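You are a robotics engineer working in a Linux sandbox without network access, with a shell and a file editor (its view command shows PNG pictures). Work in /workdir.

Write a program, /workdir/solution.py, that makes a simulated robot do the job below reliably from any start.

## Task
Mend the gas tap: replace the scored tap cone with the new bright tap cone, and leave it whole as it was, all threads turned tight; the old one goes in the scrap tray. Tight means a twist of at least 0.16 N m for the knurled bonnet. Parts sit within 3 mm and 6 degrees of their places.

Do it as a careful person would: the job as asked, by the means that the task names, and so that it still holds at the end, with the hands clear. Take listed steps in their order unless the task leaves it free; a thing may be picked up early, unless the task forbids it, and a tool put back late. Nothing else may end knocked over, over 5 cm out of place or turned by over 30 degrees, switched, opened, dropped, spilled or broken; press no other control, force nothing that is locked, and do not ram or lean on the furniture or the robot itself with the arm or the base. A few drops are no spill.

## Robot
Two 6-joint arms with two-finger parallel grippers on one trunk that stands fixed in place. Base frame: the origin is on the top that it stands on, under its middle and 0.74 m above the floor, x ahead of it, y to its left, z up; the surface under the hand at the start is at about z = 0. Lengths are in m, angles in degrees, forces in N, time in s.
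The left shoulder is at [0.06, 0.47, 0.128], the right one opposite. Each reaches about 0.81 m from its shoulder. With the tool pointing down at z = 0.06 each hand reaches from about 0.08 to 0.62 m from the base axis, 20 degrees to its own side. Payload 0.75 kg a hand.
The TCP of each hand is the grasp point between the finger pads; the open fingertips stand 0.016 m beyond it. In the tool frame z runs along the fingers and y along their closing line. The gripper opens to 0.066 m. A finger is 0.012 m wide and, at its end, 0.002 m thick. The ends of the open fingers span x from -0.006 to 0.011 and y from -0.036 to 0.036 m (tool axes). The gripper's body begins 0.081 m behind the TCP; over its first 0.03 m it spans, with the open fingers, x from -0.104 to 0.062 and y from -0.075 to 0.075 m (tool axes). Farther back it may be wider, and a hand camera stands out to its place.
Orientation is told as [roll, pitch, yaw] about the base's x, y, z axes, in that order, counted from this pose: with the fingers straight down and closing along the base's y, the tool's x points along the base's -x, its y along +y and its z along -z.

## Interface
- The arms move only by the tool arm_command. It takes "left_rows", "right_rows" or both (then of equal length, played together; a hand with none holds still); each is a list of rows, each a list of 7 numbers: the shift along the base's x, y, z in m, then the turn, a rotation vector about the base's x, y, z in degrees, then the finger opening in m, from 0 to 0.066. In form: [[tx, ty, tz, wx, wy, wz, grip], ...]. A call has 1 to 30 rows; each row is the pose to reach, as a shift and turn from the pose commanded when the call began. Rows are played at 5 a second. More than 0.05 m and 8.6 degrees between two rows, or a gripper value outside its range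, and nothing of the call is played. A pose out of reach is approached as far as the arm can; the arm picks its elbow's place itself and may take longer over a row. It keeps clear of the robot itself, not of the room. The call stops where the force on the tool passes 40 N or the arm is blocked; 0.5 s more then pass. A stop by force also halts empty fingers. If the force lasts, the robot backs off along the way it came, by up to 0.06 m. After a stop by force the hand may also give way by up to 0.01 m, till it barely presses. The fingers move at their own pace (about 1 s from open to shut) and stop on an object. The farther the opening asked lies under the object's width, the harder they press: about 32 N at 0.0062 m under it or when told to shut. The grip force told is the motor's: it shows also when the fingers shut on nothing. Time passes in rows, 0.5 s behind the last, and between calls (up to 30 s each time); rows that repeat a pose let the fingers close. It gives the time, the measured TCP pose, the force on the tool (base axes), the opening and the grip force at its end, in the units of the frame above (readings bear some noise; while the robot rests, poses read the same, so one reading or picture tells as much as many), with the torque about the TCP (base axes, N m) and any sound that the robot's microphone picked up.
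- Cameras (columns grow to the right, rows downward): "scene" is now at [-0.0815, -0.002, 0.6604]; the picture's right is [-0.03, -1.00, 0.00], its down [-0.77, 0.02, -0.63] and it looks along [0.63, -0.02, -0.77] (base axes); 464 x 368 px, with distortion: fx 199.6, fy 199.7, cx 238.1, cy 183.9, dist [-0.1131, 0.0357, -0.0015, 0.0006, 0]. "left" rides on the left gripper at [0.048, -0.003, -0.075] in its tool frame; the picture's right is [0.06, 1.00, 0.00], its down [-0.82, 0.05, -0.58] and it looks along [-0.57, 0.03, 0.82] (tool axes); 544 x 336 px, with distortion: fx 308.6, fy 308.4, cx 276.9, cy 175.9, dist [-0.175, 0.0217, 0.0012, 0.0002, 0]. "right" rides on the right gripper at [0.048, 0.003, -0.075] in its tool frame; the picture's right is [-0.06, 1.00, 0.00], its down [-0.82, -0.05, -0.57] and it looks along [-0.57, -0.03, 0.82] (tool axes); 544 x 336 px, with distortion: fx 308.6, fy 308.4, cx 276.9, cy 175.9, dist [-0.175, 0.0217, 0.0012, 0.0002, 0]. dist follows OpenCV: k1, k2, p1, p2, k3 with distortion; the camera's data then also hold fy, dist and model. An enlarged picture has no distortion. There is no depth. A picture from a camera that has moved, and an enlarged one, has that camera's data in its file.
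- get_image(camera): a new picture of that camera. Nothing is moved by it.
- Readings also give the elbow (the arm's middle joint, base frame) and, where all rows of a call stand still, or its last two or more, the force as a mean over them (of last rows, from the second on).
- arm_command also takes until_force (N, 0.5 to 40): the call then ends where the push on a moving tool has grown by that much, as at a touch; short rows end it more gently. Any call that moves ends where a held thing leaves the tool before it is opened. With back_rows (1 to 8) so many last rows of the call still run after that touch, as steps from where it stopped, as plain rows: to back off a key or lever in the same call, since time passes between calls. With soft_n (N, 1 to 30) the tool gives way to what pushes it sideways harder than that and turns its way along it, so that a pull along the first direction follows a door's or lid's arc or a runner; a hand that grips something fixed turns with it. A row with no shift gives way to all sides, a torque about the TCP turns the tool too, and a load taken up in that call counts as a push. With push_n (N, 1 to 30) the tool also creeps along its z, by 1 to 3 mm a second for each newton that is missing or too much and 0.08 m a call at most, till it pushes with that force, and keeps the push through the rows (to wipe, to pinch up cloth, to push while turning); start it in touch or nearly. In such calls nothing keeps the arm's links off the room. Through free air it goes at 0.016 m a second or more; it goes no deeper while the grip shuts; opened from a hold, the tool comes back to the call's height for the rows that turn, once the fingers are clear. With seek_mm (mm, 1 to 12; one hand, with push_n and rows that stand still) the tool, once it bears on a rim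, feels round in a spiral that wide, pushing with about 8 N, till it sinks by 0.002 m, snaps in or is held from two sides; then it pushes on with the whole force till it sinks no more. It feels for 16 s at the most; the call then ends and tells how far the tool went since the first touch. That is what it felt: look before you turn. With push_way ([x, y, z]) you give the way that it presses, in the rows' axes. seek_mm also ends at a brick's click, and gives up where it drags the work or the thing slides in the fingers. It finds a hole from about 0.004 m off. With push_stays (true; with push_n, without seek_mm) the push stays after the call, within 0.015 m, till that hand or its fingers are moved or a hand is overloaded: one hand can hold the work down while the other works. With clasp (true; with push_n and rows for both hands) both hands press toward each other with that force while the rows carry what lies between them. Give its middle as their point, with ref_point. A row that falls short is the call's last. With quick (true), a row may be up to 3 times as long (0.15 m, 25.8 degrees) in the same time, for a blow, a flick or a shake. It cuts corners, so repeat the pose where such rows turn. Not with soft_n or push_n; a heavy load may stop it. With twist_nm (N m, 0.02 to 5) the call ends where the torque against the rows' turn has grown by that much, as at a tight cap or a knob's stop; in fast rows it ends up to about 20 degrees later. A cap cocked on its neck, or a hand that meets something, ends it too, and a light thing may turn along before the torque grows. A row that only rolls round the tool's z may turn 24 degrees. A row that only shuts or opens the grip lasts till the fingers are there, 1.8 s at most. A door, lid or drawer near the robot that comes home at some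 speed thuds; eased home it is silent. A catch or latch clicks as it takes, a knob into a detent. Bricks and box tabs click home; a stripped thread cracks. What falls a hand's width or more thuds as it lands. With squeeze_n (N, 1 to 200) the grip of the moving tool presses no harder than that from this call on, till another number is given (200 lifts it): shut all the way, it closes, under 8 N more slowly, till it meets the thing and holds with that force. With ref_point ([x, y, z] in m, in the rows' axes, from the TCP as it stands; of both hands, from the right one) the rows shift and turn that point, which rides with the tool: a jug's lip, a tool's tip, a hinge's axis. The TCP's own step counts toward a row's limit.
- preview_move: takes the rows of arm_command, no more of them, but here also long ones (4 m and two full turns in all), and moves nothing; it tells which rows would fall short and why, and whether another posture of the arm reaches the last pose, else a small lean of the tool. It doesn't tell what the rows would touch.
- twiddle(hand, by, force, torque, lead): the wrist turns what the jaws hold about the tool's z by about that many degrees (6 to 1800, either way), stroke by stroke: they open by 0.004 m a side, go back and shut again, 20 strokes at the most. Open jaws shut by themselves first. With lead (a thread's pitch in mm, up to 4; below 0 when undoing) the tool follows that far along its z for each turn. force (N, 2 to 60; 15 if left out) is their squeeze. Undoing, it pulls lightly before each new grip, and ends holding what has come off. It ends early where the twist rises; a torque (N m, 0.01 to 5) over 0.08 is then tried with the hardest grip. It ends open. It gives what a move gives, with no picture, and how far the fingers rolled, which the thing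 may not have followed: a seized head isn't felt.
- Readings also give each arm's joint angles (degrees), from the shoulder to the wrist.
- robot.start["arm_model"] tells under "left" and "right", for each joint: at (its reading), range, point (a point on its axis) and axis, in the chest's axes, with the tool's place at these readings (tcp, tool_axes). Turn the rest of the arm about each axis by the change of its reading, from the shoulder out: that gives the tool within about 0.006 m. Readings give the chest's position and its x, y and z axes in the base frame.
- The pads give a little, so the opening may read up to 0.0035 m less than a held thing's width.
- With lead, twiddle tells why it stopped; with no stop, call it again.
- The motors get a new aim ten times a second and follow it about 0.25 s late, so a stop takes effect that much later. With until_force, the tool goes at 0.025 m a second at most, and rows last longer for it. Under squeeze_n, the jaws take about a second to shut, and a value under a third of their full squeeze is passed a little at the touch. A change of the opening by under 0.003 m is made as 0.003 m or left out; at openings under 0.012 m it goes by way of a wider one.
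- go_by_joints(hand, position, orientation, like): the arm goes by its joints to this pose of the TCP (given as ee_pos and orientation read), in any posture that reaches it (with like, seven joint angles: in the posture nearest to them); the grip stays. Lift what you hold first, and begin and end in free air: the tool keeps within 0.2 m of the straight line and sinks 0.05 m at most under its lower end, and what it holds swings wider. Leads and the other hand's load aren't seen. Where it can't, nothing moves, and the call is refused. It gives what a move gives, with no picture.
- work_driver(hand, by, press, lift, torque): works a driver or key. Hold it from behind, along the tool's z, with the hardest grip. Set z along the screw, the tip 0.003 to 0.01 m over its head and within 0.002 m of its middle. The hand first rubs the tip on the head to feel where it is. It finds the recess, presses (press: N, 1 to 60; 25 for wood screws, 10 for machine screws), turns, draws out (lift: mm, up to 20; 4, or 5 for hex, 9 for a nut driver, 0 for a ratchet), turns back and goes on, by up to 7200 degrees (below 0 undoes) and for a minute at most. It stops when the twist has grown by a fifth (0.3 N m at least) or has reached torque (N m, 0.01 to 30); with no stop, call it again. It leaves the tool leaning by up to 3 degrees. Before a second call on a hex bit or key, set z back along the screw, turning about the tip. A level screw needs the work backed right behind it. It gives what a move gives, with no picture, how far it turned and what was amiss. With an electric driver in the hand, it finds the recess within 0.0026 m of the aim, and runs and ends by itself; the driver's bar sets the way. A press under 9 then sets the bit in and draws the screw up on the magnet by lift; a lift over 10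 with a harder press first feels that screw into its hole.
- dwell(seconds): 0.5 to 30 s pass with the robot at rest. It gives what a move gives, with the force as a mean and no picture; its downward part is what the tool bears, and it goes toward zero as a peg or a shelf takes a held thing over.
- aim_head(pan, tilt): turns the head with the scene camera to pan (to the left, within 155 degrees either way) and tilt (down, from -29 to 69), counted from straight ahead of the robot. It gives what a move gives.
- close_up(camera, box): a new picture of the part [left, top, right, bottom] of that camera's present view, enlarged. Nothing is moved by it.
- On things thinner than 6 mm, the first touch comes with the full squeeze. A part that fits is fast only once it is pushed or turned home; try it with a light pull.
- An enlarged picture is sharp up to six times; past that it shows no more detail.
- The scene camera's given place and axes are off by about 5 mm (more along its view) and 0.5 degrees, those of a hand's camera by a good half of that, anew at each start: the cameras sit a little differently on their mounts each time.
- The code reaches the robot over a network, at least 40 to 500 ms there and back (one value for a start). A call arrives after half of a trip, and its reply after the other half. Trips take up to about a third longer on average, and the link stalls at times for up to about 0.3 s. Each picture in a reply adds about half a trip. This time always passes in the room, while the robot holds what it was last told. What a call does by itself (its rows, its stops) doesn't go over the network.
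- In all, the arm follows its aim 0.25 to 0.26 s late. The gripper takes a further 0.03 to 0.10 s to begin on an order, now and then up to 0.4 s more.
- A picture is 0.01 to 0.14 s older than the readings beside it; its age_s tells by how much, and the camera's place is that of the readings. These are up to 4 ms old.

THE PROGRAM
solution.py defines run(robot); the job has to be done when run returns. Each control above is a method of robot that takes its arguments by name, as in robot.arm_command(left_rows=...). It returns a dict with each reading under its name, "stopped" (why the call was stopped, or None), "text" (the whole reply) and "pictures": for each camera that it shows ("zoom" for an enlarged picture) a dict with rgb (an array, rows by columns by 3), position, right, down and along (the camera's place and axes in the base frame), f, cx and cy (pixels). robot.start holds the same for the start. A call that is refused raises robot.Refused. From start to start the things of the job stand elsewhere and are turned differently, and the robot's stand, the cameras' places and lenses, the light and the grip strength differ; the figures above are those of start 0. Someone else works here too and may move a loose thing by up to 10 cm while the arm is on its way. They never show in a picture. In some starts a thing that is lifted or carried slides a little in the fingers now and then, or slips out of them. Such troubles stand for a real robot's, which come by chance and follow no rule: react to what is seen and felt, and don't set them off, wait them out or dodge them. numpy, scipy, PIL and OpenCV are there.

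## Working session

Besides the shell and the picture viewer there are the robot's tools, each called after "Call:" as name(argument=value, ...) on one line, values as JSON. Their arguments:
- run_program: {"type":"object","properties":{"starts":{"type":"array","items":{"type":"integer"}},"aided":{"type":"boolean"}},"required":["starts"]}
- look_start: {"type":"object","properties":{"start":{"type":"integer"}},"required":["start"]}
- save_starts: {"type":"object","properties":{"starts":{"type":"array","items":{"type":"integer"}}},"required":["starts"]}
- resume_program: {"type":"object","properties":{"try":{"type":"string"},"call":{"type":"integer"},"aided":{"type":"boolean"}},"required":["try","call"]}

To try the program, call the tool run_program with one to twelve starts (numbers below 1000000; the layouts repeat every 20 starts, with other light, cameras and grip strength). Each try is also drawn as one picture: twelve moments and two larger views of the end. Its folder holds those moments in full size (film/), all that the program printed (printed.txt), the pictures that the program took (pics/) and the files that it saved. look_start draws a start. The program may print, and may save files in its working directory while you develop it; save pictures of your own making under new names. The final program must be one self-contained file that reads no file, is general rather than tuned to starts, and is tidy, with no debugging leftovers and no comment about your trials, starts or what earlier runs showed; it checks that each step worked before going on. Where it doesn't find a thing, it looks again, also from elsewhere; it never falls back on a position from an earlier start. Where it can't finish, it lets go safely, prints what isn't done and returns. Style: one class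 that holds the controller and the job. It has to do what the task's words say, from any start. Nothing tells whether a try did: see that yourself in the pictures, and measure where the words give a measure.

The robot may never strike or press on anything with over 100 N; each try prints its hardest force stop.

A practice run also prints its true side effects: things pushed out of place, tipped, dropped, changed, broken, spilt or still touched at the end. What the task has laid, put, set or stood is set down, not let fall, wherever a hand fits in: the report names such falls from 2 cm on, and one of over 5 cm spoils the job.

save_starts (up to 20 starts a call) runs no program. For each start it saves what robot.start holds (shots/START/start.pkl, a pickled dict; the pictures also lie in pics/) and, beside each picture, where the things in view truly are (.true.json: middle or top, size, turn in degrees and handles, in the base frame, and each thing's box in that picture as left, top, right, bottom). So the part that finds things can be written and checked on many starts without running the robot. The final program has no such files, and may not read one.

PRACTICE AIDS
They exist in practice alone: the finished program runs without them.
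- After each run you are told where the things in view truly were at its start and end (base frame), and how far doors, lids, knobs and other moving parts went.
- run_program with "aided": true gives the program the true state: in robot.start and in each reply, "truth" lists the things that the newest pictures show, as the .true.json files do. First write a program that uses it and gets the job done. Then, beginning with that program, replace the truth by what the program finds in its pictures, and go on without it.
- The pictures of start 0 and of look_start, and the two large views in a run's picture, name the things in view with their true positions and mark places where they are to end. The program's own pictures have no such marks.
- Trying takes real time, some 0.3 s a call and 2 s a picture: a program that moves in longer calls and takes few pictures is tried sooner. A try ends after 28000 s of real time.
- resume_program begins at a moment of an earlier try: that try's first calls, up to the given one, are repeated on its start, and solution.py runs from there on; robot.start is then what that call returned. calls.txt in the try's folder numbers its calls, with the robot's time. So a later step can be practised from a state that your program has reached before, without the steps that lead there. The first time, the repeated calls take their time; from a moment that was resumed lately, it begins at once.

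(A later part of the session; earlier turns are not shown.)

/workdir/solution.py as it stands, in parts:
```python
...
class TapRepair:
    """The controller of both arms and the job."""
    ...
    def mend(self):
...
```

```bash
cd /workdir && cat src/30_sight.py
```

```text
    # ---------------------------------------------------------------- hand cameras

    def camera_in_tool(self, arm, errors):
        origin, axes = arm.mount
        return origin + errors[6:9], turn(errors[9:12]) @ axes

    def camera_pose(self, arm, joints, errors):
        return composed(self.true_pose(arm, joints, errors), self.camera_in_tool(arm, errors))

    def look(self, arm, around=None, radius=0.04):
        """A picture from the arm's camera with its true pose: the whole, or enlarged around a point."""
        joints = self.joints(arm)
        if around is None:
            view = make_view(self.call("get_image", camera=arm.side)["pictures"][arm.side])
        else:
            pose = self.camera_pose(arm, joints, arm.errors)
            box = box_around(arm.lens, around + radius * circle(8) @ pose[1].T, pose)
            view = make_view(self.call("close_up", camera=arm.side, box=box)["pictures"]["zoom"])
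        view.joints = self.inverse(arm, *composed(view.pose, within(arm.mount, (np.zeros(3), np.eye(3)))), joints)[0]
        view.in_tool = self.camera_in_tool(arm, arm.errors)
        view.pose = self.camera_pose(arm, view.joints, arm.errors)
        cover_fingers(view, self.gap(arm))
        return view

    def viewpoint(self, target, yaw, lean, distance, aside):
        """A station from which the hand's camera sees the target."""
        place = target + tool_axes(yaw, lean) @ (aside, 0, -distance)
        return np.r_[place[:2], max(place[2], self.travel_height(lean))], yaw, lean

    def lookout(self, place, yaw, lean):
        return self.viewpoint(place * FLAT + 0.03 * UP, yaw, np.clip(lean, 0, 0.5), 0.1, 0.05)

    def calibrate_fingers(self, arm, view):
        """Learn from the open fingers where the camera sits on the hand."""
        view.clear[:] = 1
        edges, shifts = finger_edges(), grid(9 * MM, 7 * MM, 12 * MM, step=MM)
        errors = arm.errors.copy()
        errors[6:9] -= shifts[np.argmax(edge_scores(view, edges, view.in_tool, shifts, 3))]
        for reaches in ((4, 3), (2, 2)):
            fit = align(view, lambda eye: edges, lambda state: self.camera_in_tool(arm, state),
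                        errors, arm.certainty, reaches)
            errors = fit.state
        if fit.support > 0.8:
            arm.errors, arm.certainty = fit.state, fit.information
        return fit.support > 0.8

    def calibrate_joints(self, arm, view, search):
        """Learn the arm's errors from a view of the tap's plate."""
        count, place = len(arm.errors), self.true_pose(arm, view.joints)[0]
        start = np.r_[arm.errors, np.zeros(6)]
        information = np.diag(np.r_[np.zeros(count), VIEW_SPREAD ** -2.0])
        information[:count, :count] = arm.certainty

        def pose_at(state):
            origin, axes = self.camera_pose(arm, view.joints, state[:count])
            swing = turn(state[-3:])
            return within(self.tap, (place + swing @ (origin - place) + state[-6:-3], swing @ axes))

        if search:
            yaws = turn_vector(self.tap[1])[2] + np.radians(np.arange(-9, 10, 3))
            _, seen, yaw = match(view, plate_marks(), self.tap[0] + grid(0.05, 0.05, 0, step=0.0025), yaws)
            corners = frame_of(PLATE, 8)
            expected = project(view, corners, pose_at(start))
            misses = (project(view, seen + corners @ turn(UP * yaw).T) - expected).ravel()
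            slopes = np.column_stack([(project(view, corners, pose_at(start + step)) - expected).ravel()
                                      for step in 1e-5 * np.eye(len(start))]) / 1e-5
            start = start + np.linalg.solve(information + slopes.T @ slopes / 25, slopes.T @ misses / 25)
        fit = align(view, lambda eye: plate_edges(eye, self.stack_top()), pose_at, start, information,
                    (8, 8, 6, 4, 3, 2, 2) if search else (6, 4, 3, 2, 2))
        if fit.support < 0.7 or fit.count < 40:
            return False
        arm.errors = fit.state[:count]
        arm.certainty = np.linalg.inv(np.linalg.inv(fit.information)[:count, :count])
        return True

    def calibrate(self, arm):
        """Learn where the hand truly is, from views of its fingers and of the tap's plate."""
        bearing, inward = self.bearing(arm, self.tap[0]), math.copysign(DEGREE, arm.shoulder[1])
        fingers_seen, views = False, 0
        arm.grip = OPEN
        for twist, distance, aside in ((0, 0.18, 0.09), (45, 0.17, 0.08), (-30, 0.17, 0.08), (15, 0.1, 0.08),
                                       (0, 0.15, 0.05), (25, 0.2, 0.1), (-15, 0.19, 0.11), (35, 0.14, 0.1)):
            yaw = bearing + twist * inward
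            stations = (self.viewpoint(self.tap[0] + 0.03 * UP, yaw, lean, distance, aside)
                        for lean in (LEANS if arm is self.main else LEANS[2:]))
            station = next((station for station in stations if self.can_be_at(arm, station)), None)
            if station is None:
                continue
            if not fingers_seen:
                self.travel(arm, arm.shoulder * (1, 0.6, 0) + (0.14 + 0.02 * views, 0, 0.22), yaw, 0.0)
                fingers_seen = self.calibrate_fingers(arm, self.look(arm))
            self.travel(arm, *station)
            views += self.calibrate_joints(arm, self.look(arm), search=views == 0)
            if fingers_seen and views >= 5:
                break
        if not fingers_seen or views < 3:
            raise RuntimeError(f"the {arm.side} hand could not be set against the tap")
        arm.calibrated = True

    def tap_axis(self, arm):
        """Where this arm finds the tap's axis on the table."""
        return np.median([self.tap[0]] + arm.axis_seen, axis=0) * FLAT

    # ---------------------------------------------------------------- scene camera

    def scene_view(self, centre, reach):
        """An enlarged picture of the table around a point, with both arms out of the way."""
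        for arm in self.arms:
            self.park(arm)
        box = box_around(self.head, centre + frame_of((reach, reach), 8), self.head.pose)
        return make_view(self.call("close_up", camera="scene", box=box)["pictures"]["zoom"])

    def aim_head(self, pan):
        self.call("aim_head", pan=pan, tilt=56)
        self.head = make_view(self.call("get_image", camera="scene")["pictures"]["scene"])

    def survey(self):
        """Find the tap, the leaflet and the tray, and see where the mat is free."""
        for pan in (0, 25, -25):
            self.aim_head(pan)
            view = self.scene_view(TABLE, 0.4)
            if self.find_tap(view):
                break
        else:
            raise RuntimeError("the tap was not found")
        score, place, yaw = match(view, leaflet_marks(), self.tap[0] + (0.22, 0, 0) + grid(0.16, 0.24, 0, step=0.008),
                                  np.radians(np.arange(-36, 37, 3)))
        self.leaflet = (place, turn(UP * yaw)) if score > 0.3 else None
        self.find_tray()
        spots = TABLE + grid(0.25, 0.4, 0, step=0.01)
        disc = grid(0.05, 0.05, 0, step=0.005)
        self.free = spots[share_of(view, "mat", spots[:, None] + disc[apart(disc, 0) < 0.051]) > 0.99]
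        self.main = min(self.arms, key=lambda arm: apart(arm.shoulder, self.tap[0]) - 0.05 * arm.shoulder[1])

    def find_tap(self, view):
        knob = self.parts["knob"]
        marks = plate_marks() + [("red", 0.01 * circle(6) + (knob.seat + 2 * knob.half) * UP)]
        _, place, yaw = match(view, marks, TABLE + grid(0.2, 0.3, 0, step=0.008), np.radians(np.arange(-90, 90, 15)))
        view = self.scene_view(place + 0.04 * UP, 0.13)
        score, place, yaw = match(view, marks, place + grid(0.016, 0.016, 0, step=0.002), yaw + np.radians(np.arange(-15, 16, 3)))

        def frame(state):
            return np.r_[state[:2], 0.0], turn(UP * state[2])

        fit = align(view, lambda eye: plate_edges(eye, self.stack_top()), lambda state: within(frame(state), view.pose),
                    np.r_[place[:2], yaw], np.diag([1e4, 1e4, 1e2]), (6, 4, 3, 2, 2))
        if score < 0.25 or fit.support < 0.35:
            return False
        self.tap = frame(fit.state)
        for part in self.parts.values():
            if part.at == "tap":
                part.place = self.tap[0] + (part.seat + part.half) * UP
        return True

    def find_tray(self):
        """Find the scrap tray: in a view of the whole table, then in views of its two ends."""
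        for centre, reach in ((TABLE, 0.4), (TABLE - (0, 0.3, 0), 0.3), (TABLE + (0, 0.3, 0), 0.3)):
            view, marks = self.scene_view(centre, reach), tray_marks()
            _, place, yaw = match(view, marks, centre + grid(0.75 * reach, 1.2 * reach, 0, step=0.012),
                                  np.radians(np.arange(0, 180, 15)))
            score, place, yaw = match(view, marks, place + grid(0.012, 0.012, 0, step=0.003),
                                      yaw + np.radians(np.arange(-12, 13, 3)))
            if score > 0.4:
                self.tray = place, turn(UP * yaw)
                return
        raise RuntimeError("the scrap tray was not found")

    # ---------------------------------------------------------------- finding parts

    def ground_at(self, place):
        """The height and the tint of what a part would rest on here."""
        for frame, half, ground in ((self.tray, TRAY, (TRAY_FLOOR, "red")), (self.tap, PLATE, (PLATE[2], "slate"))):
            if frame and (np.abs((place - frame[0]) @ frame[1]) < half)[:2].all():
                return ground
        return 0.0, "mat"

    def spot(self, view, part, centre, reach):
        """Points around a centre where this part may rest; the other parts and the leaflet are ruled out."""
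        for other in self.parts.values():
            if other is not part and other.seen:
                cover(view, part_hull(other, (other.place, other.axes), 2 * MM))
        return [foot for foot in spot_part(view, part, centre, reach, self.ground_at)
                if not self.leaflet or (foot - self.leaflet[0]) @ self.leaflet[1][:, 0] < 0]

    def guesses(self, part):
        """Places to look at for a part: what the scene camera suggests, then all the table."""
        last = TABLE if part.place is None else part.place * FLAT
        tiles = [TABLE + (x, y, 0) for x in (-0.12, 0.12) for y in (-0.26, 0, 0.26)]
        for centres, least in (([last], 0.6), (tiles, 0.25)):
            fits = []
            for centre in centres:
                view = self.scene_view(centre, 0.17)
                fits += [identify(view, part, foot, self.ground_at) for foot in self.spot(view, part, centre, 0.14)]
            yield from [fit.place for fit in sorted(fits, key=lambda fit: -fit.score)[:4] if fit.score > least]
        yield from sorted(TABLE + grid(0.16, 0.32, 0, step=0.16), key=lambda place: apart(place, last))

    def find(self, part):
        """Find a part that is not where it was thought to be."""
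        if part.at == "perch" and self.find_on_tap(part):
            return
        part.at, tried = "table", []
        for place in self.guesses(part):
            if all(apart(place, other) > 0.03 for other in tried):
                tried.append(place)
                arm = self.go_and_look(place)
                if arm and self.sight(arm, part, place):
                    return
        raise RuntimeError(f"the {part.name} was not found")

    def go_and_look(self, place):
        """Bring the handiest camera to a lookout over this place, and return its arm."""
        choices = []
        for arm in self.arms:
            for lean in LEANS[::2]:
                for twist in TWISTS[::2]:
                    station = self.lookout(place, self.bearing(arm, place) + twist, lean)
                    eye = composed((station[0], tool_axes(*station[1:])), arm.mount)[0] - self.tap[0]
                    hidden = behind_box(eye, np.array([place - self.tap[0]]), (-0.05, -0.05, 0), (0.05, 0.05, self.stack_top()))
                    cost = self.awkwardness(arm, station, self.walls()) + 3 * hidden[0] + 3 * (not arm.calibrated)
                    choices.append((cost, arm, station))
        for cost, arm, station in sorted(choices, key=lambda choice: choice[0]):
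            if cost < math.inf and self.can_be_at(arm, station):
                if not arm.calibrated:
                    self.calibrate(arm)
                arm.grip = OPEN
                self.travel(arm, *station)
                return arm
        return None

    def sight(self, arm, part, centre):
        """Look around a point with the hand's camera for where and how a loose part rests."""
        fits = []
        for foot in sorted(self.spot(self.look(arm), part, centre, 0.12), key=lambda foot: apart(foot, centre)):
            fits.append(identify(self.look(arm, foot + part.half * UP, 0.05), part, foot, self.ground_at))
            if fits[-1].score > 0.6:
                break
        best = max(fits, key=lambda fit: fit.score, default=None)
        part.seen = best is not None and best.score > 0.3
        if part.seen:
            part.place, part.axes = best.place, best.axes
            part.at = "tray" if self.ground_at(best.place)[1] == "red" else "table"
        return part.seen

    def find_on_tap(self, part):
        """See whether a part that slipped over the tap has stayed on it."""
        arm = self.main
        axis = self.tap_axis(arm)
        arm.grip = OPEN
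        self.travel(arm, axis + self.travel_height(0) * UP, self.bearing(arm, axis), 0.0)
        seat = axis + (part.seat + part.half) * UP
        view = self.look(arm, seat + 0.01 * UP, 0.05)
        fits = [fit_part(view, part, (seat + rise * UP, part.axes), (3 * MM, 3 * MM, 3 * MM, 0.1, 0.1, 0))
                for rise in np.arange(0, 0.04, 0.005)]
        best = max(fits, key=lambda fit: self.likeness(view, part, fit) - 3 * np.linalg.norm(fit.place - seat))
        part.seen = self.likeness(view, part, best) > 0.3
        if part.seen:
            part.place, part.axes = best.place, best.axes
        return part.seen

    def likeness(self, view, part, fit):
        """How well a fit agrees with the picture, by edges and by colour."""
        own = part_marks(part, fit.axes, view.pose[0] - fit.place)[0]
        return fit.support * min(1.0, 0.4 + share_of(view, part.tint, fit.place + own))

    def measure(self, arm, part):
        """Check in a close view that a part is at its place, and sharpen that."""
        view = self.look(arm, part.place)
        fit = fit_part(view, part, (part.place, part.axes), (2 * MM, 2 * MM, MM, 0, 0, 0.1 * lies(part.axes)))
        if self.likeness(view, part, fit) < 0.25:
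            return False
        if part.at != "tap" or part.name != "spring":
            part.place, part.axes = fit.place, fit.axes
            if part.at == "tap" and fit.support > 0.55:
                arm.axis_seen.append(fit.place)
        return True

    def read_passage(self, arm, part):
        """See which way a standing cone's cross hole runs, and make that its x."""
        first = arm.yaw
        for twist in np.radians([0, 70, -70, 40, -40]):
            station = self.lookout(part.place, first + twist, 0.45)
            if self.awkwardness(arm, station, self.walls()) < math.inf and self.can_be_at(arm, station):
                self.travel(arm, *station)
                view = self.look(arm, part.place, 0.03)
                part.place = fit_part(view, part, (part.place, part.axes), (2 * MM, 2 * MM, MM, 0, 0, 0)).place
                yaw = passage_of(view, part)
                if yaw is not None:
                    part.axes = turn(UP * yaw)
                    return

    def held_pose(self, arm):
        return composed(self.true_pose(arm), arm.held.in_tool)

    def holds(self, arm):
        return arm.grip == 0 and abs(self.gap(arm) + 1.2 * MM - arm.width) < 2.5 * MM

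    def check_hold(self, arm):
        """Whether the part is still held; sees how it lies in the fingers by now."""
        part = arm.held
        if not self.holds(arm):
            return False
        view = self.look(arm, self.held_pose(arm)[0])
        (origin, axes), up = part.in_tool, tool_axes(0, arm.lean)[2]
        clear = part.name != "spring"  # the coil's outline does not tell a shift across from one down
        fits = [fit_part(view, part, (origin - sunk * up + (across * clear, 0, 0), axes),
                         (3 * MM * clear, 0.3 * MM, 3 * MM, 0, 0.06 * clear, 0), view.in_tool)
                for sunk in (0, 4 * MM, 8 * MM) for across in (0, 4 * MM, -4 * MM)]
        best = max(fits, key=lambda fit: fit.support - 20 * np.linalg.norm(fit.place - origin))
        if best.support > 0.5:
            part.in_tool = best.place, best.axes
        return True
```

```bash
cd /workdir && cat src/40_job.py
```

```text
    # ---------------------------------------------------------------- planning

    def stack_top(self):
        return max([NECK_TOP] + [part.place[2] + part.half if part.at == "perch" else part.seat + 2 * part.half
                                 for part in self.parts.values() if part.at in ("tap", "perch")])

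    def walls(self):
        """The tall things, as boxes (centre, axes, half sides): the robot's trunk and the leaflet."""
        boxes = [(np.zeros(3), np.eye(3), (0.05, 0.05, 0.8))]
        if self.leaflet:
            boxes.append((*composed(self.leaflet, ((0.02, 0, 0), turn([0, LEAFLET_SLOPE, 0]))), (0.02, 0.23, 0.31)))
        return boxes

    def obstacles(self, part, on_tap):
        """All the boxes that the hand has to clear when it works at this part."""
        boxes = self.walls() + [(*self.tap, half) for half in (PLATE, *FITTINGS)]
        if not on_tap:
            boxes.append((*self.tap, (0.02, 0.02, self.stack_top())))
        if self.tray:
            for outward in circle(4):
                half = np.where(np.abs(outward) > 0.5, 0.004, TRAY)
                boxes.append((*composed(self.tray, (outward * (TRAY - 0.007), np.eye(3))), half))
        for other in self.parts.values():
            if other.name != part.name and other.seen and other.at in ("table", "tray"):
                boxes.append((other.place, other.axes, (0.75 * other.radius, 0.75 * other.radius, other.half)))
        return boxes

    def room(self, pose, boxes, opening=OPEN):
        """How far the hand at this pose keeps from the boxes, and its body from the table."""
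        body, fingers = (pose[0] + hull @ pose[1].T for hull in (body_hull(), finger_hull(opening)))
        return min([body[:, 2].min()] + [box_distance(np.concatenate([body, fingers]), *box).min() for box in boxes])

    def awkwardness(self, arm, station, boxes, opening=OPEN):
        """The cost of having the hand at a station; infinite where it does not fit."""
        place, yaw, lean = station
        pose = place, tool_axes(yaw, lean)
        bend, twist = self.elbow_bend(arm, *pose), abs(yaw - self.bearing(arm, place))
        room = self.room(pose, boxes, opening) if bend > STRAIGHTEST_ELBOW else 0
        if room < MM:
            return math.inf
        return 0.6 * twist + 2.5 * abs(lean) + 4 * max(0, 0.6 - bend) + 200 * max(0, 0.02 - room)

    def can_work_at(self, arm, station, held=None):
        """Whether the arm reaches a station, and the place over it from which it comes down."""
        place, yaw, lean = station
        return self.can_be_at(arm, station, (np.r_[place[:2], self.travel_height(lean, held)], yaw, lean))

    def grip_on(self, part, yaw, lean, goal_lean):
        """The station that takes a part so that the fingertips clear the ground now and at its goal."""
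        tool = tool_axes(yaw, lean)
        pinch = PINCH * (0, 0, 1) if part.name == "bonnet" else PINCH
        axes = tool.T @ part.axes
        origin = pinch - part.pinch * axes[:, 2] * (stands(part.axes) or part.half > 0.02 and not crosswise(axes))
        for upright in (tool_axes(0, lean), tool_axes(0, goal_lean)):
            ground = origin @ upright[2] - rest_height(part, upright @ axes)
            origin = origin - upright[2] * max(0, ground + 1.5 * MM - (FINGERTIPS @ upright[2]).min())
        return part.place - tool @ origin, yaw, lean

    def setting(self, part, in_tool, foot, yaw, slant):
        """The station at which a part that is held so rests on this point at this slant."""
        origin, axes = in_tool
        lean = 0.0 if crosswise(axes) else wrapped(signed_slant(TOOL_DOWN @ axes, 0) - slant)
        return foot + rest_height(part, stance(0, slant)) * UP - tool_axes(yaw, lean) @ origin, yaw, lean

    def best_goal(self, arm, part, in_tool, feet, slant):
        """The cheapest way to set a part that is held so on one of these points, or None."""
        boxes, goals = self.obstacles(part, feet[0][2] > 0.03), []
        opening = min(width_in(part, in_tool[1]) + 0.02, OPEN)
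        for rank, foot in enumerate(feet):
            for twist in TWISTS:
                station = self.setting(part, in_tool, foot, self.bearing(arm, foot) + twist, slant)
                cost = 0.4 * rank + self.awkwardness(arm, station, boxes, opening)
                cost += 2 * abs(math.sin(slant) * (tool_axes(twist, station[2]) @ in_tool[1])[0, 2])  # best lying across the arm
                goals.append(SimpleNamespace(cost=cost, foot=foot, yaw=station[1], slant=slant, station=station))
        for goal in sorted(goals, key=lambda goal: goal.cost)[:40]:
            there = SimpleNamespace(**vars(part))
            there.in_tool, there.at = in_tool, "table"
            there.place, there.axes = composed((goal.station[0], tool_axes(*goal.station[1:])), in_tool)
            if goal.cost < math.inf and self.can_work_at(arm, goal.station, there):
                if goal.foot[2] > 0 or not lies(there.axes) or self.can_tip_up(arm, there):
                    return goal
        return None

    def can_tip_up(self, arm, part):
        return any(hold.cost < 7 and self.can_take(part, hold) for hold in self.holds_for(arm, part, 0.0))

    def can_take(self, part, hold):
        """Whether the arm reaches a hold and, for a loose part, the lookout before it."""
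        lookout = self.lookout(part.place, *hold.station[1:])
        return self.can_work_at(hold.arm, hold.station) and (part.at in ("tap", "perch") or (
            self.awkwardness(hold.arm, lookout, self.walls()) < math.inf and self.can_be_at(hold.arm, lookout)))

    def holds_for(self, arm, part, slant):
        """The ways in which this arm could take a part that is to end at this slant."""
        bearing, boxes = self.bearing(arm, part.place), self.obstacles(part, part.at in ("tap", "perch"))
        yaws, leans = bearing + TWISTS, TIPPING_LEANS if abs(slant - slant_of(part.axes)) > 1 else LEANS
        if lies(part.axes):
            quarters = np.arange(0, 4, 1 if leans is LEANS else 2) * math.pi / 2
            yaws = bearing + wrapped(yaw_of(part.axes[:, 2]) + quarters - bearing)
            leans = TIPPING_LEANS[1::3] if leans is LEANS else leans
        for yaw, lean in itertools.product(yaws, [0.0] if part.name == "bonnet" and part.at == "tap" else leans):
            axes = tool_axes(yaw, lean).T @ part.axes
            extra = 2 * sum(side == arm.side and abs(wrapped(yaw - other)) < 0.5 for side, other in part.failed)
            extra += (arm is not self.main) + 3 * crosswise(axes)
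            for goal_slant in {slant, -slant}:
                goal_lean = self.setting(part, (UP, axes), UP, yaw, goal_slant)[2]
                if abs(goal_lean) > TIPPING_LEANS[-1]:
                    continue
                station = self.grip_on(part, yaw, lean, goal_lean)
                in_tool = within((station[0], tool_axes(yaw, lean)), (part.place, part.axes))
                there = self.setting(part, in_tool, TABLE, 0.0, goal_slant)[0], tool_axes(0, goal_lean)
                if self.room(there, []) > 4 * MM:
                    openings = np.minimum(width_in(part, axes) + np.array([0.028, 0.01]), OPEN)
                    costs = [self.awkwardness(arm, station, boxes, opening) for opening in openings] + np.array([0, 2])
                    yield SimpleNamespace(cost=costs.min() + extra, opening=openings[costs.argmin()], arm=arm,
                                          station=station, in_tool=in_tool, slant=goal_slant, goal_lean=goal_lean)

    def best_hold(self, part, to, slant):
        """The cheapest hold by which a part can be brought there at this slant, or None."""
        holds = [hold for arm in self.arms for hold in self.holds_for(arm, part, slant) if hold.cost < math.inf]
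        best, least, rated = None, math.inf, set()
        for hold in sorted(holds, key=lambda hold: hold.cost):
            kind = hold.arm.side, round(hold.goal_lean, 2), hold.slant
            if hold.cost > least or kind in rated or not self.can_take(part, hold):
                continue
            rated.add(kind)
            goal = self.best_goal(hold.arm, part, hold.in_tool, self.places_on(to, hold.arm, part), hold.slant)
            if goal and hold.cost + goal.cost < least:
                best, least, hold.to = hold, hold.cost + goal.cost, to
        return best

    def plan(self, part, to):
        """The next hold on the way: straight there, or to a free spot on which the part is better placed."""
        slant = part.rests[np.abs(part.rests - slant_of(part.axes)).argmin()]
        if stands(part.axes) or to == "tray":
            steps = [(to, slant), ("table", slant)]
        else:
            steps = [("table", 0.0 if lies(part.axes) else part.rests[1]), ("table", slant)]
        for step in steps:
            hold = self.best_hold(part, *step)
            if hold:
                return hold
        raise RuntimeError(f"no hand can get at the {part.name}")

    def places_on(self, to, arm, part):
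        """Points on which to set a part's foot, the best first."""
        if to == "tap":
            return [self.tap_axis(arm) + (part.seat + THREAD_LENGTH * (part.name == "bonnet")) * UP]
        if to == "tray":
            return [composed(self.tray, ((shift, 0, TRAY_FLOOR), np.eye(3)))[0] for shift in (0, 0.025, -0.025)]
        spots = self.free
        cost = apart(spots, self.tap[0]) + 10 * np.maximum(0, 0.15 - apart(spots, self.tap[0]))
        cost += 5 * np.maximum(0, np.abs(apart(spots, self.main.shoulder) - 0.38) - 0.11)
        cost += 5 * np.maximum(0, 0.19 - apart(spots, 0)) + 5 * np.maximum(0, apart(spots, arm.shoulder) - 0.6)
        if self.leaflet:
            cost += 5 * np.maximum(0, 0.15 + (spots - self.leaflet[0]) @ self.leaflet[1][:, 0])
        for other in self.parts.values():
            if other is not part and other.seen and other.at == "table":
                cost += 10 * np.maximum(0, 0.1 - apart(spots, other.place))
        chosen = []
        for spot in spots[np.argsort(cost)]:
            if len(chosen) < 6 and all(apart(spot, other) > 0.05 for other in chosen):
                chosen.append(spot)
        return chosen

    # ---------------------------------------------------------------- handling

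    def approach(self, part, hold):
        """Bring the open fingers around a part, looking at it again and again on the way."""
        arm, (_, yaw, lean) = hold.arm, hold.station

        def station():
            swing = wrapped(yaw_of(part.axes[:, 2]) - yaw, math.pi / 2) if lies(part.axes) else 0.0
            return self.grip_on(part, yaw + swing, lean, hold.goal_lean)

        arm.grip = OPEN
        if part.at in ("table", "tray"):
            place, axes = part.place, part.axes
            self.travel(arm, *self.lookout(place, yaw, lean))
            if not self.sight(arm, part, place) or apart(part.place, place) > 0.015 or axes[:, 2] @ part.axes[:, 2] < 0.97:
                return False
            if part.name == "new cone" and hold.to == "tap":
                self.read_passage(arm, part)
        place, *angles = station()
        arm.grip = hold.opening
        if self.travel(arm, place + (0.035 if lean < 0.7 else 0.018) * UP, *angles):
            return self.give_up(part, hold)
        for last in (False, True):
            if not self.measure(arm, part) and part.at != "tap":
                part.seen = False
                return self.give_up(part, hold)
            place, arm.yaw, _ = station()
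            if not last and self.slide(arm, place) and self.tcp(arm)[2] > place[2] + 3 * MM:
                return self.give_up(part, hold)
            if not last or apart(self.tcp(arm), place) > 1.5 * MM:
                self.settle(arm, place)
        return True

    def give_up(self, part, hold):
        """Leave a part that could not be taken this way."""
        part.failed.append((hold.arm.side, hold.station[1]))
        self.set_grip(hold.arm, hold.opening)
        self.withdraw(hold.arm)
        return False

    def withdraw(self, arm):
        self.slide(arm, self.tcp(arm) + (0.035 if arm.lean < 0.7 else 0.018) * UP, step=0.01)

    def shut_on(self, arm, part):
        arm.width = width_in(part, self.true_pose(arm)[1].T @ part.axes)
        self.set_grip(arm, 0, squeeze_n=18 if part.name == "spring" else 200)
        return self.holds(arm)

    def take(self, part, hold):
        """Grip a part and lift it clear of what it stands on or in."""
        arm, was = hold.arm, part.at
        if not self.approach(part, hold):
            return False
        if part.name == "bonnet" and was == "tap":
            self.unscrew(arm, part)
        if not self.shut_on(arm, part):
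            return self.give_up(part, hold)
        start = self.tcp(arm)
        origin, axes = within(self.true_pose(arm), (part.place, part.axes))
        squared = unit(axes[:, 2] * ((0, 1, 0) if crosswise(axes) else (1, 0, 1)))
        part.in_tool = origin * (1, 0, 1), turn(np.cross(axes[:, 2], squared)) @ axes
        arm.held, part.at, part.seen = part, "hand", False
        rise = self.stack_top() + 0.008 + part.half - part.place[2] if was in ("tap", "perch") else 0.012
        stopped = self.slide(arm, start + rise * UP, most=32 if part.name == "knob" else 13)
        if not self.holds(arm):
            return self.lose(arm)
        if stopped and self.tcp(arm)[2] < start[2] + 5 * MM:
            self.let_go(arm, was)
            return self.give_up(part, hold)
        return self.check_hold(arm) or self.lose(arm)

    def lose(self, arm):
        """Note that the held part has left the fingers."""
        part = arm.held
        part.place, part.axes = self.held_pose(arm)
        part.at = "perch" if apart(part.place, self.tap[0]) < 0.03 else "table"
        arm.held = None
        self.set_grip(arm, OPEN)
        self.call("dwell", seconds=3)
        return False

    def let_go(self, arm, at):
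        part = arm.held
        part.place, part.axes = self.held_pose(arm)
        part.at, part.seen, arm.held = at, True, None
        self.relax(arm)
        self.set_grip(arm, arm.width + 0.02)

    def carry(self, arm, goal, to):
        """Bring the held part over its goal."""
        part = arm.held
        foot = np.r_[goal.foot[:2], self.stack_top() + 0.012 if to == "tap" else goal.foot[2] + 0.06]
        stopped = self.travel(arm, *self.setting(part, part.in_tool, foot, goal.yaw, goal.slant))
        return self.check_hold(arm) and not stopped

    def is_clear(self, arm, foot, to):
        """Whether the hand's camera shows bare mat, or the tray's floor, around this point."""
        view = self.look(arm)
        cover(view, part_hull(arm.held, self.held_pose(arm), 3 * MM))
        disc = grid(0.033, 0.033, 0, step=0.003)
        points = foot + disc[apart(disc, 0) < 0.034]
        points = points[shows(view, project(view, points))]
        return len(points) < 20 or share_of(view, "red" if to == "tray" else "mat", points) > 0.9

    def lower(self, arm, goal, seek):
        """Lower the held part till it rests; whether it has come down all the way."""
        part = arm.held

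        def station(rise):
            return self.setting(part, part.in_tool, goal.foot + rise * UP, goal.yaw, goal.slant)

        def short():
            return self.tcp(arm)[2] - station(0)[0][2]

        _, arm.yaw, arm.lean = station(0)
        self.slide(arm, station(3 * MM)[0])
        if self.holds(arm):
            self.press(arm, 2)
        if seek and short() > 4 * MM and self.holds(arm):
            self.press(arm, 8, seek_mm=5)
        return self.holds(arm) and short() < 4 * MM

    def put(self, arm, to, slant):
        """Set the held part down; where that does not work out, on a free spot."""
        part = arm.held
        for attempt, to in enumerate([to] * 4 + ["table"] * 3):
            goal = self.best_goal(arm, part, part.in_tool, self.places_on(to, arm, part), slant)
            if goal and self.carry(arm, goal, to):
                if to != "tap" and not self.is_clear(arm, goal.foot, to):
                    self.free = self.free[apart(self.free, goal.foot) > 0.05]
                    if to == "tray":
                        self.find_tray()
                    continue
                over = self.tcp(arm)
                if self.lower(arm, goal, seek=to == "tap" and attempt > 0):
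                    self.let_go(arm, to)
                    self.withdraw(arm)
                    if stands(part.axes):
                        part.place, part.axes = goal.foot + part.half * UP, turn(np.cross(part.axes[:, 2], UP)) @ part.axes
                    if not self.measure(arm, part):
                        part.at, part.seen = "perch" if to == "tap" else "table", False
                    return
                if self.holds(arm):
                    self.slide(arm, over)
            if not self.holds(arm):
                self.lose(arm)
                return
        raise RuntimeError(f"the {part.name} could not be set down")

    def bring(self, name, to):
        """Bring a part to the table, the tray or the tap, whatever befalls it on the way."""
        part = self.parts[name]
        part.failed = []
        for _ in range(16):
            if not part.seen:
                self.find(part)
            if part.at == to and (to == "tray" or stands(part.axes)):
                return
            if to == "tray":
                self.find_tray()
            hold = self.plan(part, to)
            if not hold.arm.calibrated:
                self.calibrate(hold.arm)
            if self.take(part, hold):
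                self.put(hold.arm, hold.to, hold.slant)
        raise RuntimeError(f"the {name} could not be brought to the {to}")

    # ---------------------------------------------------------------- work on the tap

    def reach_for(self, part):
        """Bring the main hand's open fingers straight down around a part on the tap."""
        arm = self.main
        for twist in (0, 0.5, -0.5):
            station = self.grip_on(part, self.bearing(arm, part.place) + twist, 0.0, 0.0)
            if self.approach(part, SimpleNamespace(arm=arm, station=station, goal_lean=0.0, opening=min(part.width + 0.028, OPEN))):
                return arm
        raise RuntimeError(f"the hand did not get to the {part.name}")

    def open_and_roll(self, arm, part, angle):
        """Let go of a part on the tap, roll the wrist to this angle and centre the fingers on the part."""
        self.relax(arm)
        self.set_grip(arm, part.width + 0.015)
        self.roll(arm, angle)
        self.settle(arm, self.grip_on(part, arm.yaw, 0.0, 0.0)[0])

    def regrip(self, arm, part, angle):
        for _ in range(3):
            self.open_and_roll(arm, part, angle)
            if self.shut_on(arm, part):
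                return
        raise RuntimeError(f"the {part.name} could not be gripped")

    def leave(self, arm, part):
        self.open_and_roll(arm, part, 0.0)
        self.withdraw(arm)

    def unscrew(self, arm, part):
        """Turn the bonnet off its thread; the open fingers end around it as they began."""
        angle, turned = self.wrist(arm), 0.0
        part.place = self.tap_axis(arm) + (part.seat + THREAD_LENGTH / 2 + part.half) * UP
        for _ in range(8):
            self.regrip(arm, part, -STROKE)
            self.roll(arm, STROKE)
            turned += (self.wrist(arm) + STROKE) * self.holds(arm)
            if turned > THREAD_TURN + math.pi / 2:
                break
        part.place = part.place + THREAD_LENGTH / 2 * UP
        self.open_and_roll(arm, part, angle)

    def tighten(self, arm, part):
        """With a fresh grip, turn the bonnet on in small steps; whether it holds against the full twist."""
        self.regrip(arm, part, 0.0)
        rest = self.reading[arm.side + "_moment"][2]
        for _ in range(14):
            self.roll(arm, self.wrist(arm) - 2 * DEGREE)
            if self.reading[arm.side + "_moment"][2] - max(rest, 0) > TIGHT:
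                return self.holds(arm)
        return False

    def screw_on(self, part):
        """Run the bonnet down its thread and tighten it; whether it is home and tight."""
        arm, turned, tight = self.reach_for(part), 0.0, False
        part.place = self.tap_axis(arm) + (part.seat + THREAD_LENGTH / 2 + part.half) * UP
        for _ in range(8):
            self.regrip(arm, part, STROKE)
            push = dict(push_n=4) if turned < 2 * math.pi or turned > THREAD_TURN + math.pi else {}
            stopped = self.roll(arm, -STROKE, step=12 * DEGREE, twist_nm=0.2, **push)
            turned += STROKE - self.wrist(arm)
            tight = bool(stopped) and self.tighten(arm, part)
            if tight:
                break
        self.leave(arm, part)
        part.place = part.place - THREAD_LENGTH / 2 * UP
        return tight and turned > 0.7 * THREAD_TURN and self.measure(arm, part)

    def press_home(self, part):
        """Push the knob down its spindle; whether it has snapped on."""
        arm = self.reach_for(part)
        for force in (20, 25, 30, 30):
            if "snap" not in self.heard:
                self.regrip(arm, part, self.wrist(arm))
                self.press(arm, force, rows=8)
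        self.leave(arm, part)
        return "snap" in self.heard and self.measure(arm, part)

    def line_up(self, part):
        """Turn the cone in its seat so that its cross hole runs along the pipes."""
        angle = wrapped(yaw_of(self.tap[1][:, 1]) - yaw_of(part.axes[:, 0]), math.pi)
        arm = self.reach_for(part)
        self.regrip(arm, part, self.wrist(arm))
        self.roll(arm, self.wrist(arm) + angle)
        self.leave(arm, part)
        part.axes = turn(UP * angle) @ part.axes
        return self.measure(arm, part)

    def fit(self, name, finish=None):
        """Put a part on the tap and finish it there; one that does not go home is taken off and put on anew."""
        for _ in range(3):
            self.heard = ""
            self.bring(name, "tap")
            if finish is None or finish(self.parts[name]):
                return
            self.bring(name, "table")
        raise RuntimeError(f"the {name} would not go home")

    # ---------------------------------------------------------------- the job

    def get_ready(self):
        for arm in self.arms:
            self.take_aim(arm)
        self.survey()
        self.calibrate(self.main)
        self.find(self.parts["new cone"])

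    def retire(self):
        """Set down what is held, and take the hands out of the way."""
        for arm in self.arms:
            if arm.held:
                self.slide(arm, self.tcp(arm) * FLAT, most=9)
                self.let_go(arm, "table")
            self.set_grip(arm, OPEN)
            self.park(arm)

    def mend(self):
        steps = [("find the tap, the tray and the new cone", self.get_ready),
                 ("pull off the knob", self.bring, "knob", "table"),
                 ("unscrew the bonnet", self.bring, "bonnet", "table"),
                 ("take out the spindle", self.bring, "spindle", "table"),
                 ("take out the spring", self.bring, "spring", "table"),
                 ("put the scored cone in the scrap tray", self.bring, "old cone", "tray"),
                 ("put in the new cone", self.fit, "new cone", self.line_up),
                 ("put back the spring", self.fit, "spring"),
                 ("put back the spindle", self.fit, "spindle"),
                 ("screw the bonnet tight", self.fit, "bonnet", self.screw_on),
                 ("press the knob home", self.fit, "knob", self.press_home)]
        try:
            while steps:
                _, action, *arguments = steps[0]
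                action(*arguments)
                steps.pop(0)
            print("The tap is mended.")
        except (RuntimeError, self.robot.Refused) as trouble:
            print(f"Stopped: {trouble}. Not done: {'; '.join(step[0] for step in steps)}.")
        try:
            self.retire()
        except self.robot.Refused as trouble:
            print(f"The hands are not clear: {trouble}")
```

```bash
cd /workdir && cat dev/rec.py; cat mk.sh; cat dev/x4.py; cat dev/tab.py; cat dev/L.py; cat last.sh; ls dev runs
```

```text
# ---- development only
import pickle, sys, traceback, functools
np.set_printoptions(suppress=True, linewidth=200, precision=2)
NAMES = {'knob': 'tap knob', 'bonnet': 'knurled bonnet', 'spindle': 'tap spindle', 'spring': 'tap spring', 'old cone': 'scored tap cone', 'new cone': 'bright tap cone'}
D = SimpleNamespace(log=[], views=[], depth=0, truth={}, stack=[], job=None, last=None, tap=None, seen={}, states={}, base=0)
def log(*a): D.log.append('  ' * D.depth + ' '.join(str(x) for x in a))
class Rec:
    def __init__(s, robot):
        s.r = robot; s.start = robot.start; s.Refused = robot.Refused; s.log = [('start', {}, s.strip(robot.start))]; s.take(robot.start)
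    def strip(s, r):
        r = dict(r); r['pictures'] = {k: {a: b for a, b in p.items() if a != 'rgb'} for k, p in r['pictures'].items()}; return r
    def take(s, r):
        D.last = r
        if r['pictures'] and 'truth' in r:
            D.truth = {t['name']: t for t in r['truth'] if 'centre' in t}; D.seen.update(D.truth)
            if D.tap is None and 'tap knob' in D.truth: D.tap = np.array(D.truth['tap knob']['centre']) * FLAT
    def __getattr__(s, name):
        def f(**k):
            r = getattr(s.r, name)(**k); s.log.append((name, k, s.strip(r))); s.take(r)
            if r.get('stopped') or r.get('heard'): log('!! call', len(s.log) - 1, 't', r.get('clock'), r.get('stopped') or '', r.get('heard') or '')
            return r
        return f
def mm(p): return '(' + ','.join('%.1f' % (x * 1e3) for x in p) + ')'
def brief(x):
    if isinstance(x, SimpleNamespace):
        if hasattr(x, 'goal_lean'): return 'hold %s c%.1f yaw%.0f lean%.0f>%.0f open%.0f %s s%.0f' % (x.arm.side, getattr(x, 'cost', 0), x.station[1] / DEGREE, x.station[2] / DEGREE, x.goal_lean / DEGREE, x.opening * 1e3, getattr(x, 'to', ''), getattr(x, 'slant', 0) / DEGREE)
        if hasattr(x, 'foot'): return 'goal c%.1f %s yaw%.0f lean%.0f' % (x.cost, mm(x.foot), x.yaw / DEGREE, x.station[2] / DEGREE)
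        if hasattr(x, 'support'): return 'fit %.2f/%d' % (x.support, x.count) + (' score %.2f' % x.score if hasattr(x, 'score') else '') + (' %s s%.0f y%.0f' % (mm(x.place), slant_of(x.axes) / DEGREE, yaw_of(x.axes[:, 2]) / DEGREE) if hasattr(x, 'place') else '')
        return getattr(x, 'name', None) or getattr(x, 'side', 'view')[0]
    if isinstance(x, np.ndarray): return mm(x) if x.shape == (3,) else '[]'
    if isinstance(x, (list, tuple)): return '[' + ' '.join(brief(y) for y in x) + ']'
    if isinstance(x, (float, np.floating)): return '%.3g' % x
    return str(x)
def state(job, args):
    out = ''
    for a in args:
        if isinstance(a, SimpleNamespace) and hasattr(a, 'side'):
            r = job.reading; p, R = job.true_pose(a)
            out += ' | tcp %s tilt %.1f F %s Mz %.2f gap %.1f' % (mm(p), math.degrees(np.linalg.norm(R[:, 2] - tool_axes(a.yaw, a.lean)[:, 2])), [round(x) for x in r[a.side + '_wrist_force']], r[a.side + '_moment'][2], job.gap(a) * 1e3)
    return out
def verdict(job, part):
    t = D.truth.get(NAMES[part.name])
    if t is None or D.tap is None or job.tap is None or part.place is None: return ''
    arm = [a for a in job.arms if a.held is part]
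    p, R = job.held_pose(arm[0]) if arm else (part.place, part.axes)
    return ' | truth-est %s tilt %s/%.0f yaw %s/%.0f' % (mm(np.array(t['centre']) - D.tap - (p - job.tap[0])), t['tilt'], slant_of(R) / DEGREE, t['yaw'], yaw_of(R[:, 0]) / DEGREE)
def checkpoint(job):
    for v in [job.head] + [a.lens for a in job.arms]: v.image = v.clear = None; v.tints = {}
    D.states[len(job.robot.log) - 1 + D.base] = pickle.dumps(({k: x for k, x in vars(job).items() if k not in ('robot', 'reading')}, D.tap))
def wrap(name):
    f = getattr(TapRepair, name)
    def g(job, *a, **k):
        at = len(D.log); D.log.append(''); head = '  ' * D.depth + '%s[%d] %s' % (name, len(job.robot.log) + D.base, ' '.join(brief(x) for x in a)); D.log[at] = head + ' ...'
        if name in ('bring', 'take', 'put', 'find', 'lower', 'screw_on', 'press_home'): checkpoint(job)
        D.depth += 1; D.stack.append((name, [x for x in a if hasattr(x, 'profile')] or [x.held for x in a if getattr(x, 'held', None)]))
        try: r = f(job, *a, **k)
        finally: D.depth -= 1; ps = D.stack.pop()[1]
        if name == 'move_over' and r is None and len(D.log) == at + 1: D.log.pop(); return r
        D.log[at] = head + ' -> ' + brief(r) + (state(job, a) if name in STATE else '') + (verdict(job, ps[0]) if ps and name in JUDGE else '')
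        if name.startswith('calibrate'): D.log[at] += ' ' + str(np.degrees(a[0].errors[:6])) + str(a[0].errors[[6, 7, 8, 12, 13]] * 1e3)
        if name == 'survey': D.log[at] += ' tap %s %.1f true %s tray %s leaf %s free %d main %s' % (mm(job.tap[0]), turn_vector(job.tap[1])[2] / DEGREE, brief(D.tap), brief(job.tray), brief(job.leaflet), len(job.free), job.main.side)
        if name == 'bring': D.log[at] += ' t=%.0f' % job.reading['clock']
        return r
    setattr(TapRepair, name, g)
def wrap_view(name):
    f = getattr(TapRepair, name)
    def g(job, *a, **k):
        v = f(job, *a, **k); d = {k: x for k, x in vars(v).items() if k not in ('image', 'tints', 'clear')}
        d.update(call=len(job.robot.log) - 1, cam=list(D.last['pictures'])[0], truth=D.truth, tap=job.tap, true_tap=D.tap, stack=[n for n, _ in D.stack], top=job.stack_top())
        ps = [p[0] for _, p in D.stack if p]
        if ps: d['part'] = pickle.loads(pickle.dumps(ps[-1]))
        if name == 'look': d.update(gap=job.gap(a[0]), tool=job.true_pose(a[0], v.joints), side=a[0].side)
        D.views.append(d); return v
    setattr(TapRepair, name, g)
def wrap_function(name):
    f = globals()[name]
    def g(*a, **k):
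        D.stack.append((name, []))
        try: r = f(*a, **k)
        finally: D.stack.pop()
        if not any(n in ('spot_part', 'fit_part', 'identify', 'check_hold') for n, _ in D.stack): log('.' + name, brief(r))
        return r
    globals()[name] = g
STATE = {'slide', 'settle', 'press', 'shut_on', 'let_go', 'lower', 'carry', 'roll', 'screw_on', 'unscrew', 'tighten'}
JUDGE = {'sight', 'measure', 'find', 'check_hold', 'find_on_tap', 'read_passage', 'line_up'}
for n in STATE | JUDGE | {'bring', 'take', 'put', 'approach', 'plan', 'survey', 'calibrate', 'calibrate_joints', 'calibrate_fingers', 'lose', 'find_tap', 'find_tray', 'is_clear', 'give_up', 'go_and_look', 'press_home', 'likeness', 'move_over'} | set(globals().get('MORE', ())):
    if hasattr(TapRepair, n): wrap(n)
for n in ('look', 'scene_view'): wrap_view(n)
for n in ('spot_part', 'identify', 'fit_part', 'align', 'passage_of'): wrap_function(n)
def run(robot):
    rec = Rec(robot)
    try:
        if 'STATE_BLOB' in globals():
            import base64, zlib; D.job = TapRepair.__new__(TapRepair); d, D.tap = pickle.loads(zlib.decompress(base64.b64decode(STATE_BLOB))); vars(D.job).update(d, robot=rec, reading=robot.start); D.base = STATE_CALL
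            if 'left_ee_pos' not in robot.start: D.job.call('dwell', seconds=0.5)
        else: D.job = TapRepair(rec)
        globals().get('experiment', TapRepair.mend)(D.job); print('done', D.job.reading['clock'])
    except Exception: log(traceback.format_exc()); print(traceback.format_exc()[-400:])
    finally:
        if type(robot).__name__ != 'Replay':
            pickle.dump(rec.log, open('calls.pkl', 'wb')); pickle.dump(D.states, open('states.pkl', 'wb')); pickle.dump(D.views, open('views.pkl', 'wb')); open('log.txt', 'w').write('\n'.join(D.log) + '\n')
#!/bin/bash
cd /workdir; cat src/*.py dev/rec.py "$@" > solution.py; python3 -m py_compile solution.py
def true_centre(job, name):
    t = D.truth.get(NAMES[name])
    return None if t is None else np.array(t['centre']) - D.tap + job.tap[0]
def experiment(job):
    for arm in job.arms: job.take_aim(arm)
    job.survey(); job.search(job.parts['new cone']); job.calibrate(job.main, 0.0)
    for name in ('knob', 'bonnet', 'spindle', 'spring', 'old cone'):
        part = job.parts[name]; plan = job.plan(part, job.free_spots(part)); arm = plan.arm
        if not arm.calibrated: job.calibrate(arm, plan.lean)
        job.approach(arm, part, plan.yaw, plan.lean)
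        if name == 'bonnet': job.unscrew(arm, part)
        job.set_grip(arm, 0, squeeze_n=200); job.lift(arm, part)
        if name == 'bonnet': job.roll(arm, 0.0)
        here = job.tcp(arm); goal = here + 0.8 * (plan.goal - here) * FLAT
        job.move(arm, (goal, arm.yaw, arm.lean))
        arm.held = None; part.at = 'table'; job.set_grip(arm, OPEN); job.call('dwell', seconds=4)
        D.stack.append(('drop', [part]))
        job.scene_view(TABLE, 0.4); c = true_centre(job, name)
        log('DROP', name, 'from', mm(goal), 'to', c is not None and mm(c), D.truth.get(NAMES[name]))
        if c is not None:
            part.place = c * FLAT; job.scene_view(part.place, 0.16)
            a = min(job.arms, key=lambda a: apart(a.shoulder, c) + (0 if a.calibrated else 0.15))
            if not a.calibrated: job.calibrate(a, 0.2)
            if apart(a.shoulder, c) < 0.58:
                for tw in (0, 70, -70):
                    yaw = job.bearing(a, c) + tw * DEGREE
                    job.travel(a, job.lookout(part.place, yaw, 0.0), yaw, 0.0); job.look(a); job.look(a, c, 0.05)
        else: part.place = None
        D.stack.pop()
import re,sys,glob
for f in sys.argv[1:]:
    print('==',f)
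    row=''
    for l in open(f+'/log.txt'):
        s=l.strip()
        m=re.match(r'(bring|screw_on|press_home|line_up)\[(\d+)\] (.*?) (->|\.\.\.) ?(\w*)',s)
        if m:
            if row: print(row)
            row=('%s %s %s'%(m[2],m[3] if m[1]=='bring' else m[1],m[5] if m[1]!='bring' else '')).ljust(20)
            if m[1]=='line_up': row+=s.split('yaw')[-1]
        m=re.match(r'plan\[.*-> hold (\w)\w+ c\S+ yaw(\S+) lean(\S+) \S+ (\w+)',s)
        if m: row+=' |%s%s%s'%(m[1],m[2],'' if m[3]=='0>0' else ' L'+m[3])
        m=re.match(r'(check_hold|measure|sight|find_on_tap)\[\d+\].*-> (\w+)( \| truth-est \((.*?)\) tilt (\d+)/(\d+))?',s)
        if m:
            e=[float(x) for x in m[4].split(',')] if m[4] else [0,0,0]
            big=max(map(abs,e))>3.5 or (m[4] and abs(int(m[5])-int(m[6]))>3)
            row+=' %s%s'%(m[1][0],'' if m[2]=='True' else '!')+('(%.0f,%.0f,%.0f t%s/%s)'%(*e,m[5],m[6]) if big else '')
        m=re.match(r'(lower|is_clear|shut_on|tighten|approach|carry)\[(\d+)\].*-> False',s)
        if m: row+=' %s%s!'%(m[1].upper(),m[2])
        m=re.match(r'(lose|give_up|find|calibrate)\[(\d+)\]',s)
        if m: row+=' %s%s'%(m[1].upper(),m[2])
        m=re.match(r'(slide|move_over)\[(\d+)\].*-> (?!None)(\w+)',s)
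        if m: row+=' %s%s:%s'%(m[1],m[2],m[3])
        if s.startswith('!!') and 'torque grew' not in s: row+=' <%s>'%re.sub(r'stopped in row \d+ \(\w+ hand\): |; the commanded.*|call | t [\d.]+','',s[3:])
        if 'Error' in s: row+=' '+s
    print(row); print('  ',open(f+'/printed.txt').read().strip().replace('\n',' '))
import pickle,sys,glob,json,numpy as np,math,cv2
from types import SimpleNamespace
G={}; exec(''.join(open(f).read() for f in sorted(glob.glob('/workdir/src/*.py'))),G); globals().update(G)
np.set_printoptions(suppress=True,linewidth=200,precision=2)
def loadviews(f):
    out=[]
    for t,d in pickle.load(open(f,'rb')):
        v=SimpleNamespace(**d); v.image=np.float32(v.image); v.tag=t; out.append(v)
    return out
def crop(v,pts,good=None,size=400,pad=14,flip=True,text='',centre=None):
    c=(pts.max(0)+pts.min(0))/2; h=(pts.max(0)-pts.min(0)).max()/2+pad; s=size/(2*h); sg=-1 if flip else 1
    M=np.array([[sg*s,0,size/2-sg*s*c[0]],[0,sg*s,size/2-sg*s*c[1]]])
    im=cv2.warpAffine(np.uint8(np.clip(v.image[...,::-1],0,255)),M,(size,size),flags=cv2.INTER_CUBIC)
    for k,p in enumerate(pts@M[:,:2].T+M[:,2]):
        cv2.circle(im,(int(p[0]*16),int(p[1]*16)),20,(255,0,255) if good is None or good[k] else (0,255,255),-1,cv2.LINE_AA,4)
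    for i,t in enumerate(text.split('\n')): cv2.putText(im,t,(3,13+14*i),0,0.45,(0,255,255),1)
    return im
def sheet(ims,cols,f='/tmp/m.png'):
    h=max(i.shape[0] for i in ims);w=max(i.shape[1] for i in ims)
    W=np.zeros((h*((len(ims)+cols-1)//cols),w*cols,3),np.uint8)
    for k,i in enumerate(ims): W[h*(k//cols):h*(k//cols)+i.shape[0],w*(k%cols):w*(k%cols)+i.shape[1]]=i
    cv2.imwrite(f,W)
import json
from PIL import Image
NAMES = {'knob': 'tap knob', 'bonnet': 'knurled bonnet', 'spindle': 'tap spindle', 'spring': 'tap spring', 'old cone': 'scored tap cone', 'new cone': 'bright tap cone'}
def views(folder,want=lambda v:True):
    out=[]; files=picfiles(folder)
    for d in pickle.load(open(folder+'/views.pkl','rb')):
        v=SimpleNamespace(**d); v.folder=folder; v.tag='%s#%d'%(folder.split('/')[-1].replace('_start','s'),v.call)
        if not want(v): continue
        v.rgb=np.array(Image.open(files[v.call]).convert('RGB'))
        v.image=cv2.GaussianBlur(np.float32(v.rgb),(0,0),0.8); v.clear=np.ones(v.image.shape[:2],np.float32); v.tints={}
        if hasattr(v,'gap'): cover_fingers(v,v.gap)
        out.append(v)
    return out
def newpart(name): return make_part(name,**PARTS[name])
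def truepose(v,name):
    t=v.truth.get(NAMES[name])
    if t is None: return None
    h=.013 if name=='spring' else newpart(name).height
    return np.array(t['centre'])-h/2*UP-v.true_tap+v.tap[0],t['tilt'],t['yaw']
def pic(v,scale=1,text='',pts=(),flip=None):
    im=cv2.resize(v.rgb[...,::-1],None,fx=scale,fy=scale,interpolation=cv2.INTER_AREA if scale<1 else cv2.INTER_CUBIC)
    for P,c in pts:
        for p in (P+.5)*scale-.5: cv2.circle(im,(int(p[0]*16),int(p[1]*16)),18,c,-1,cv2.LINE_AA,4)
    if hasattr(v,'gap') if flip is None else flip: im=im[::-1,::-1].copy()
    for i,t in enumerate((v.tag+' '+text).split('\n')): cv2.putText(im,t,(3,13+14*i),0,0.45,(0,255,255),1)
    return im
def picfiles(folder):
    calls=[i for i,(n,k,r) in enumerate(pickle.load(open(folder+'/calls.pkl','rb'))) if i and r['pictures']]
    fs=sorted((f for f in glob.glob(folder+'/pics/*.png') if not f.split('/')[-1].startswith('000_')),key=lambda f:int(f.split('/')[-1].split('_')[0]))
    return dict(zip(calls,fs[-len(calls):]))
#!/bin/bash
# last.sh START -> newest run folder of that start
ls -d /workdir/runs/*_start$1 | sort | tail -1
dev:
L.py
aims.py
cal.pkl
data.py
e1.py
e10.py
e11.py
e12.py
e13.py
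e13b.py
e14.py
e15.py
e2.py
e3.py
e4.py
e5.py
e6.py
e7.py
e8.py
e9.py
errfit.py
fing.py
fit0.py
geo.py
idplot.py
idtab.py
inhand.py
kin.py
lay.py
lib0.py
lib1.py
plantest.py
plot15.py
prof.py
rec.py
refine.py
showid.py
spot.py
state.py
tab.py
views020.pkl
vv.py
x1.py
x2.py
x3.py
x4.py

runs:
002_start1
003_start0
004_start0
005_start10
005_start16
005_start2
005_start9
006_start9
007_start0
007_start1
008_start0
008_start1
009_start0
010_start8
011_start8
012_start8
013_start8
014_start8
015_start8
016_start2
016_start8
017_start1
017_start2
017_start8
017_start9
018_start8
019_start8
020_start8
021_start8
022_start8
023_start3
023_start8
024_start3
024_start8
025_start0
025_start1
025_start5
026_start0
026_start1
026_start2
026_start9
027_start0
027_start1
028_start0
028_start1
028_start2
028_start9
029_start1
029_start10
029_start11
029_start12
029_start13
029_start2
029_start3
029_start4
029_start5
029_start6
029_start7
029_start8
030_start21
030_start22
030_start24
030_start26
030_start27
030_start28
030_start31
030_start35
031_start0
031_start12
031_start13
031_start9
```

```bash
cd /workdir && cat > src/90_run.py.txt <<'EOF'


def run(robot):
    TapRepair(robot).mend()
EOF
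cat > final.sh <<'EOF'
#!/bin/bash
cd /workdir; cat src/*.py src/90_run.py.txt > solution.py; python3 -m py_compile solution.py; wc -l solution.py
EOF
chmod +x final.sh; ./mk.sh
```

```text
(no output)
```

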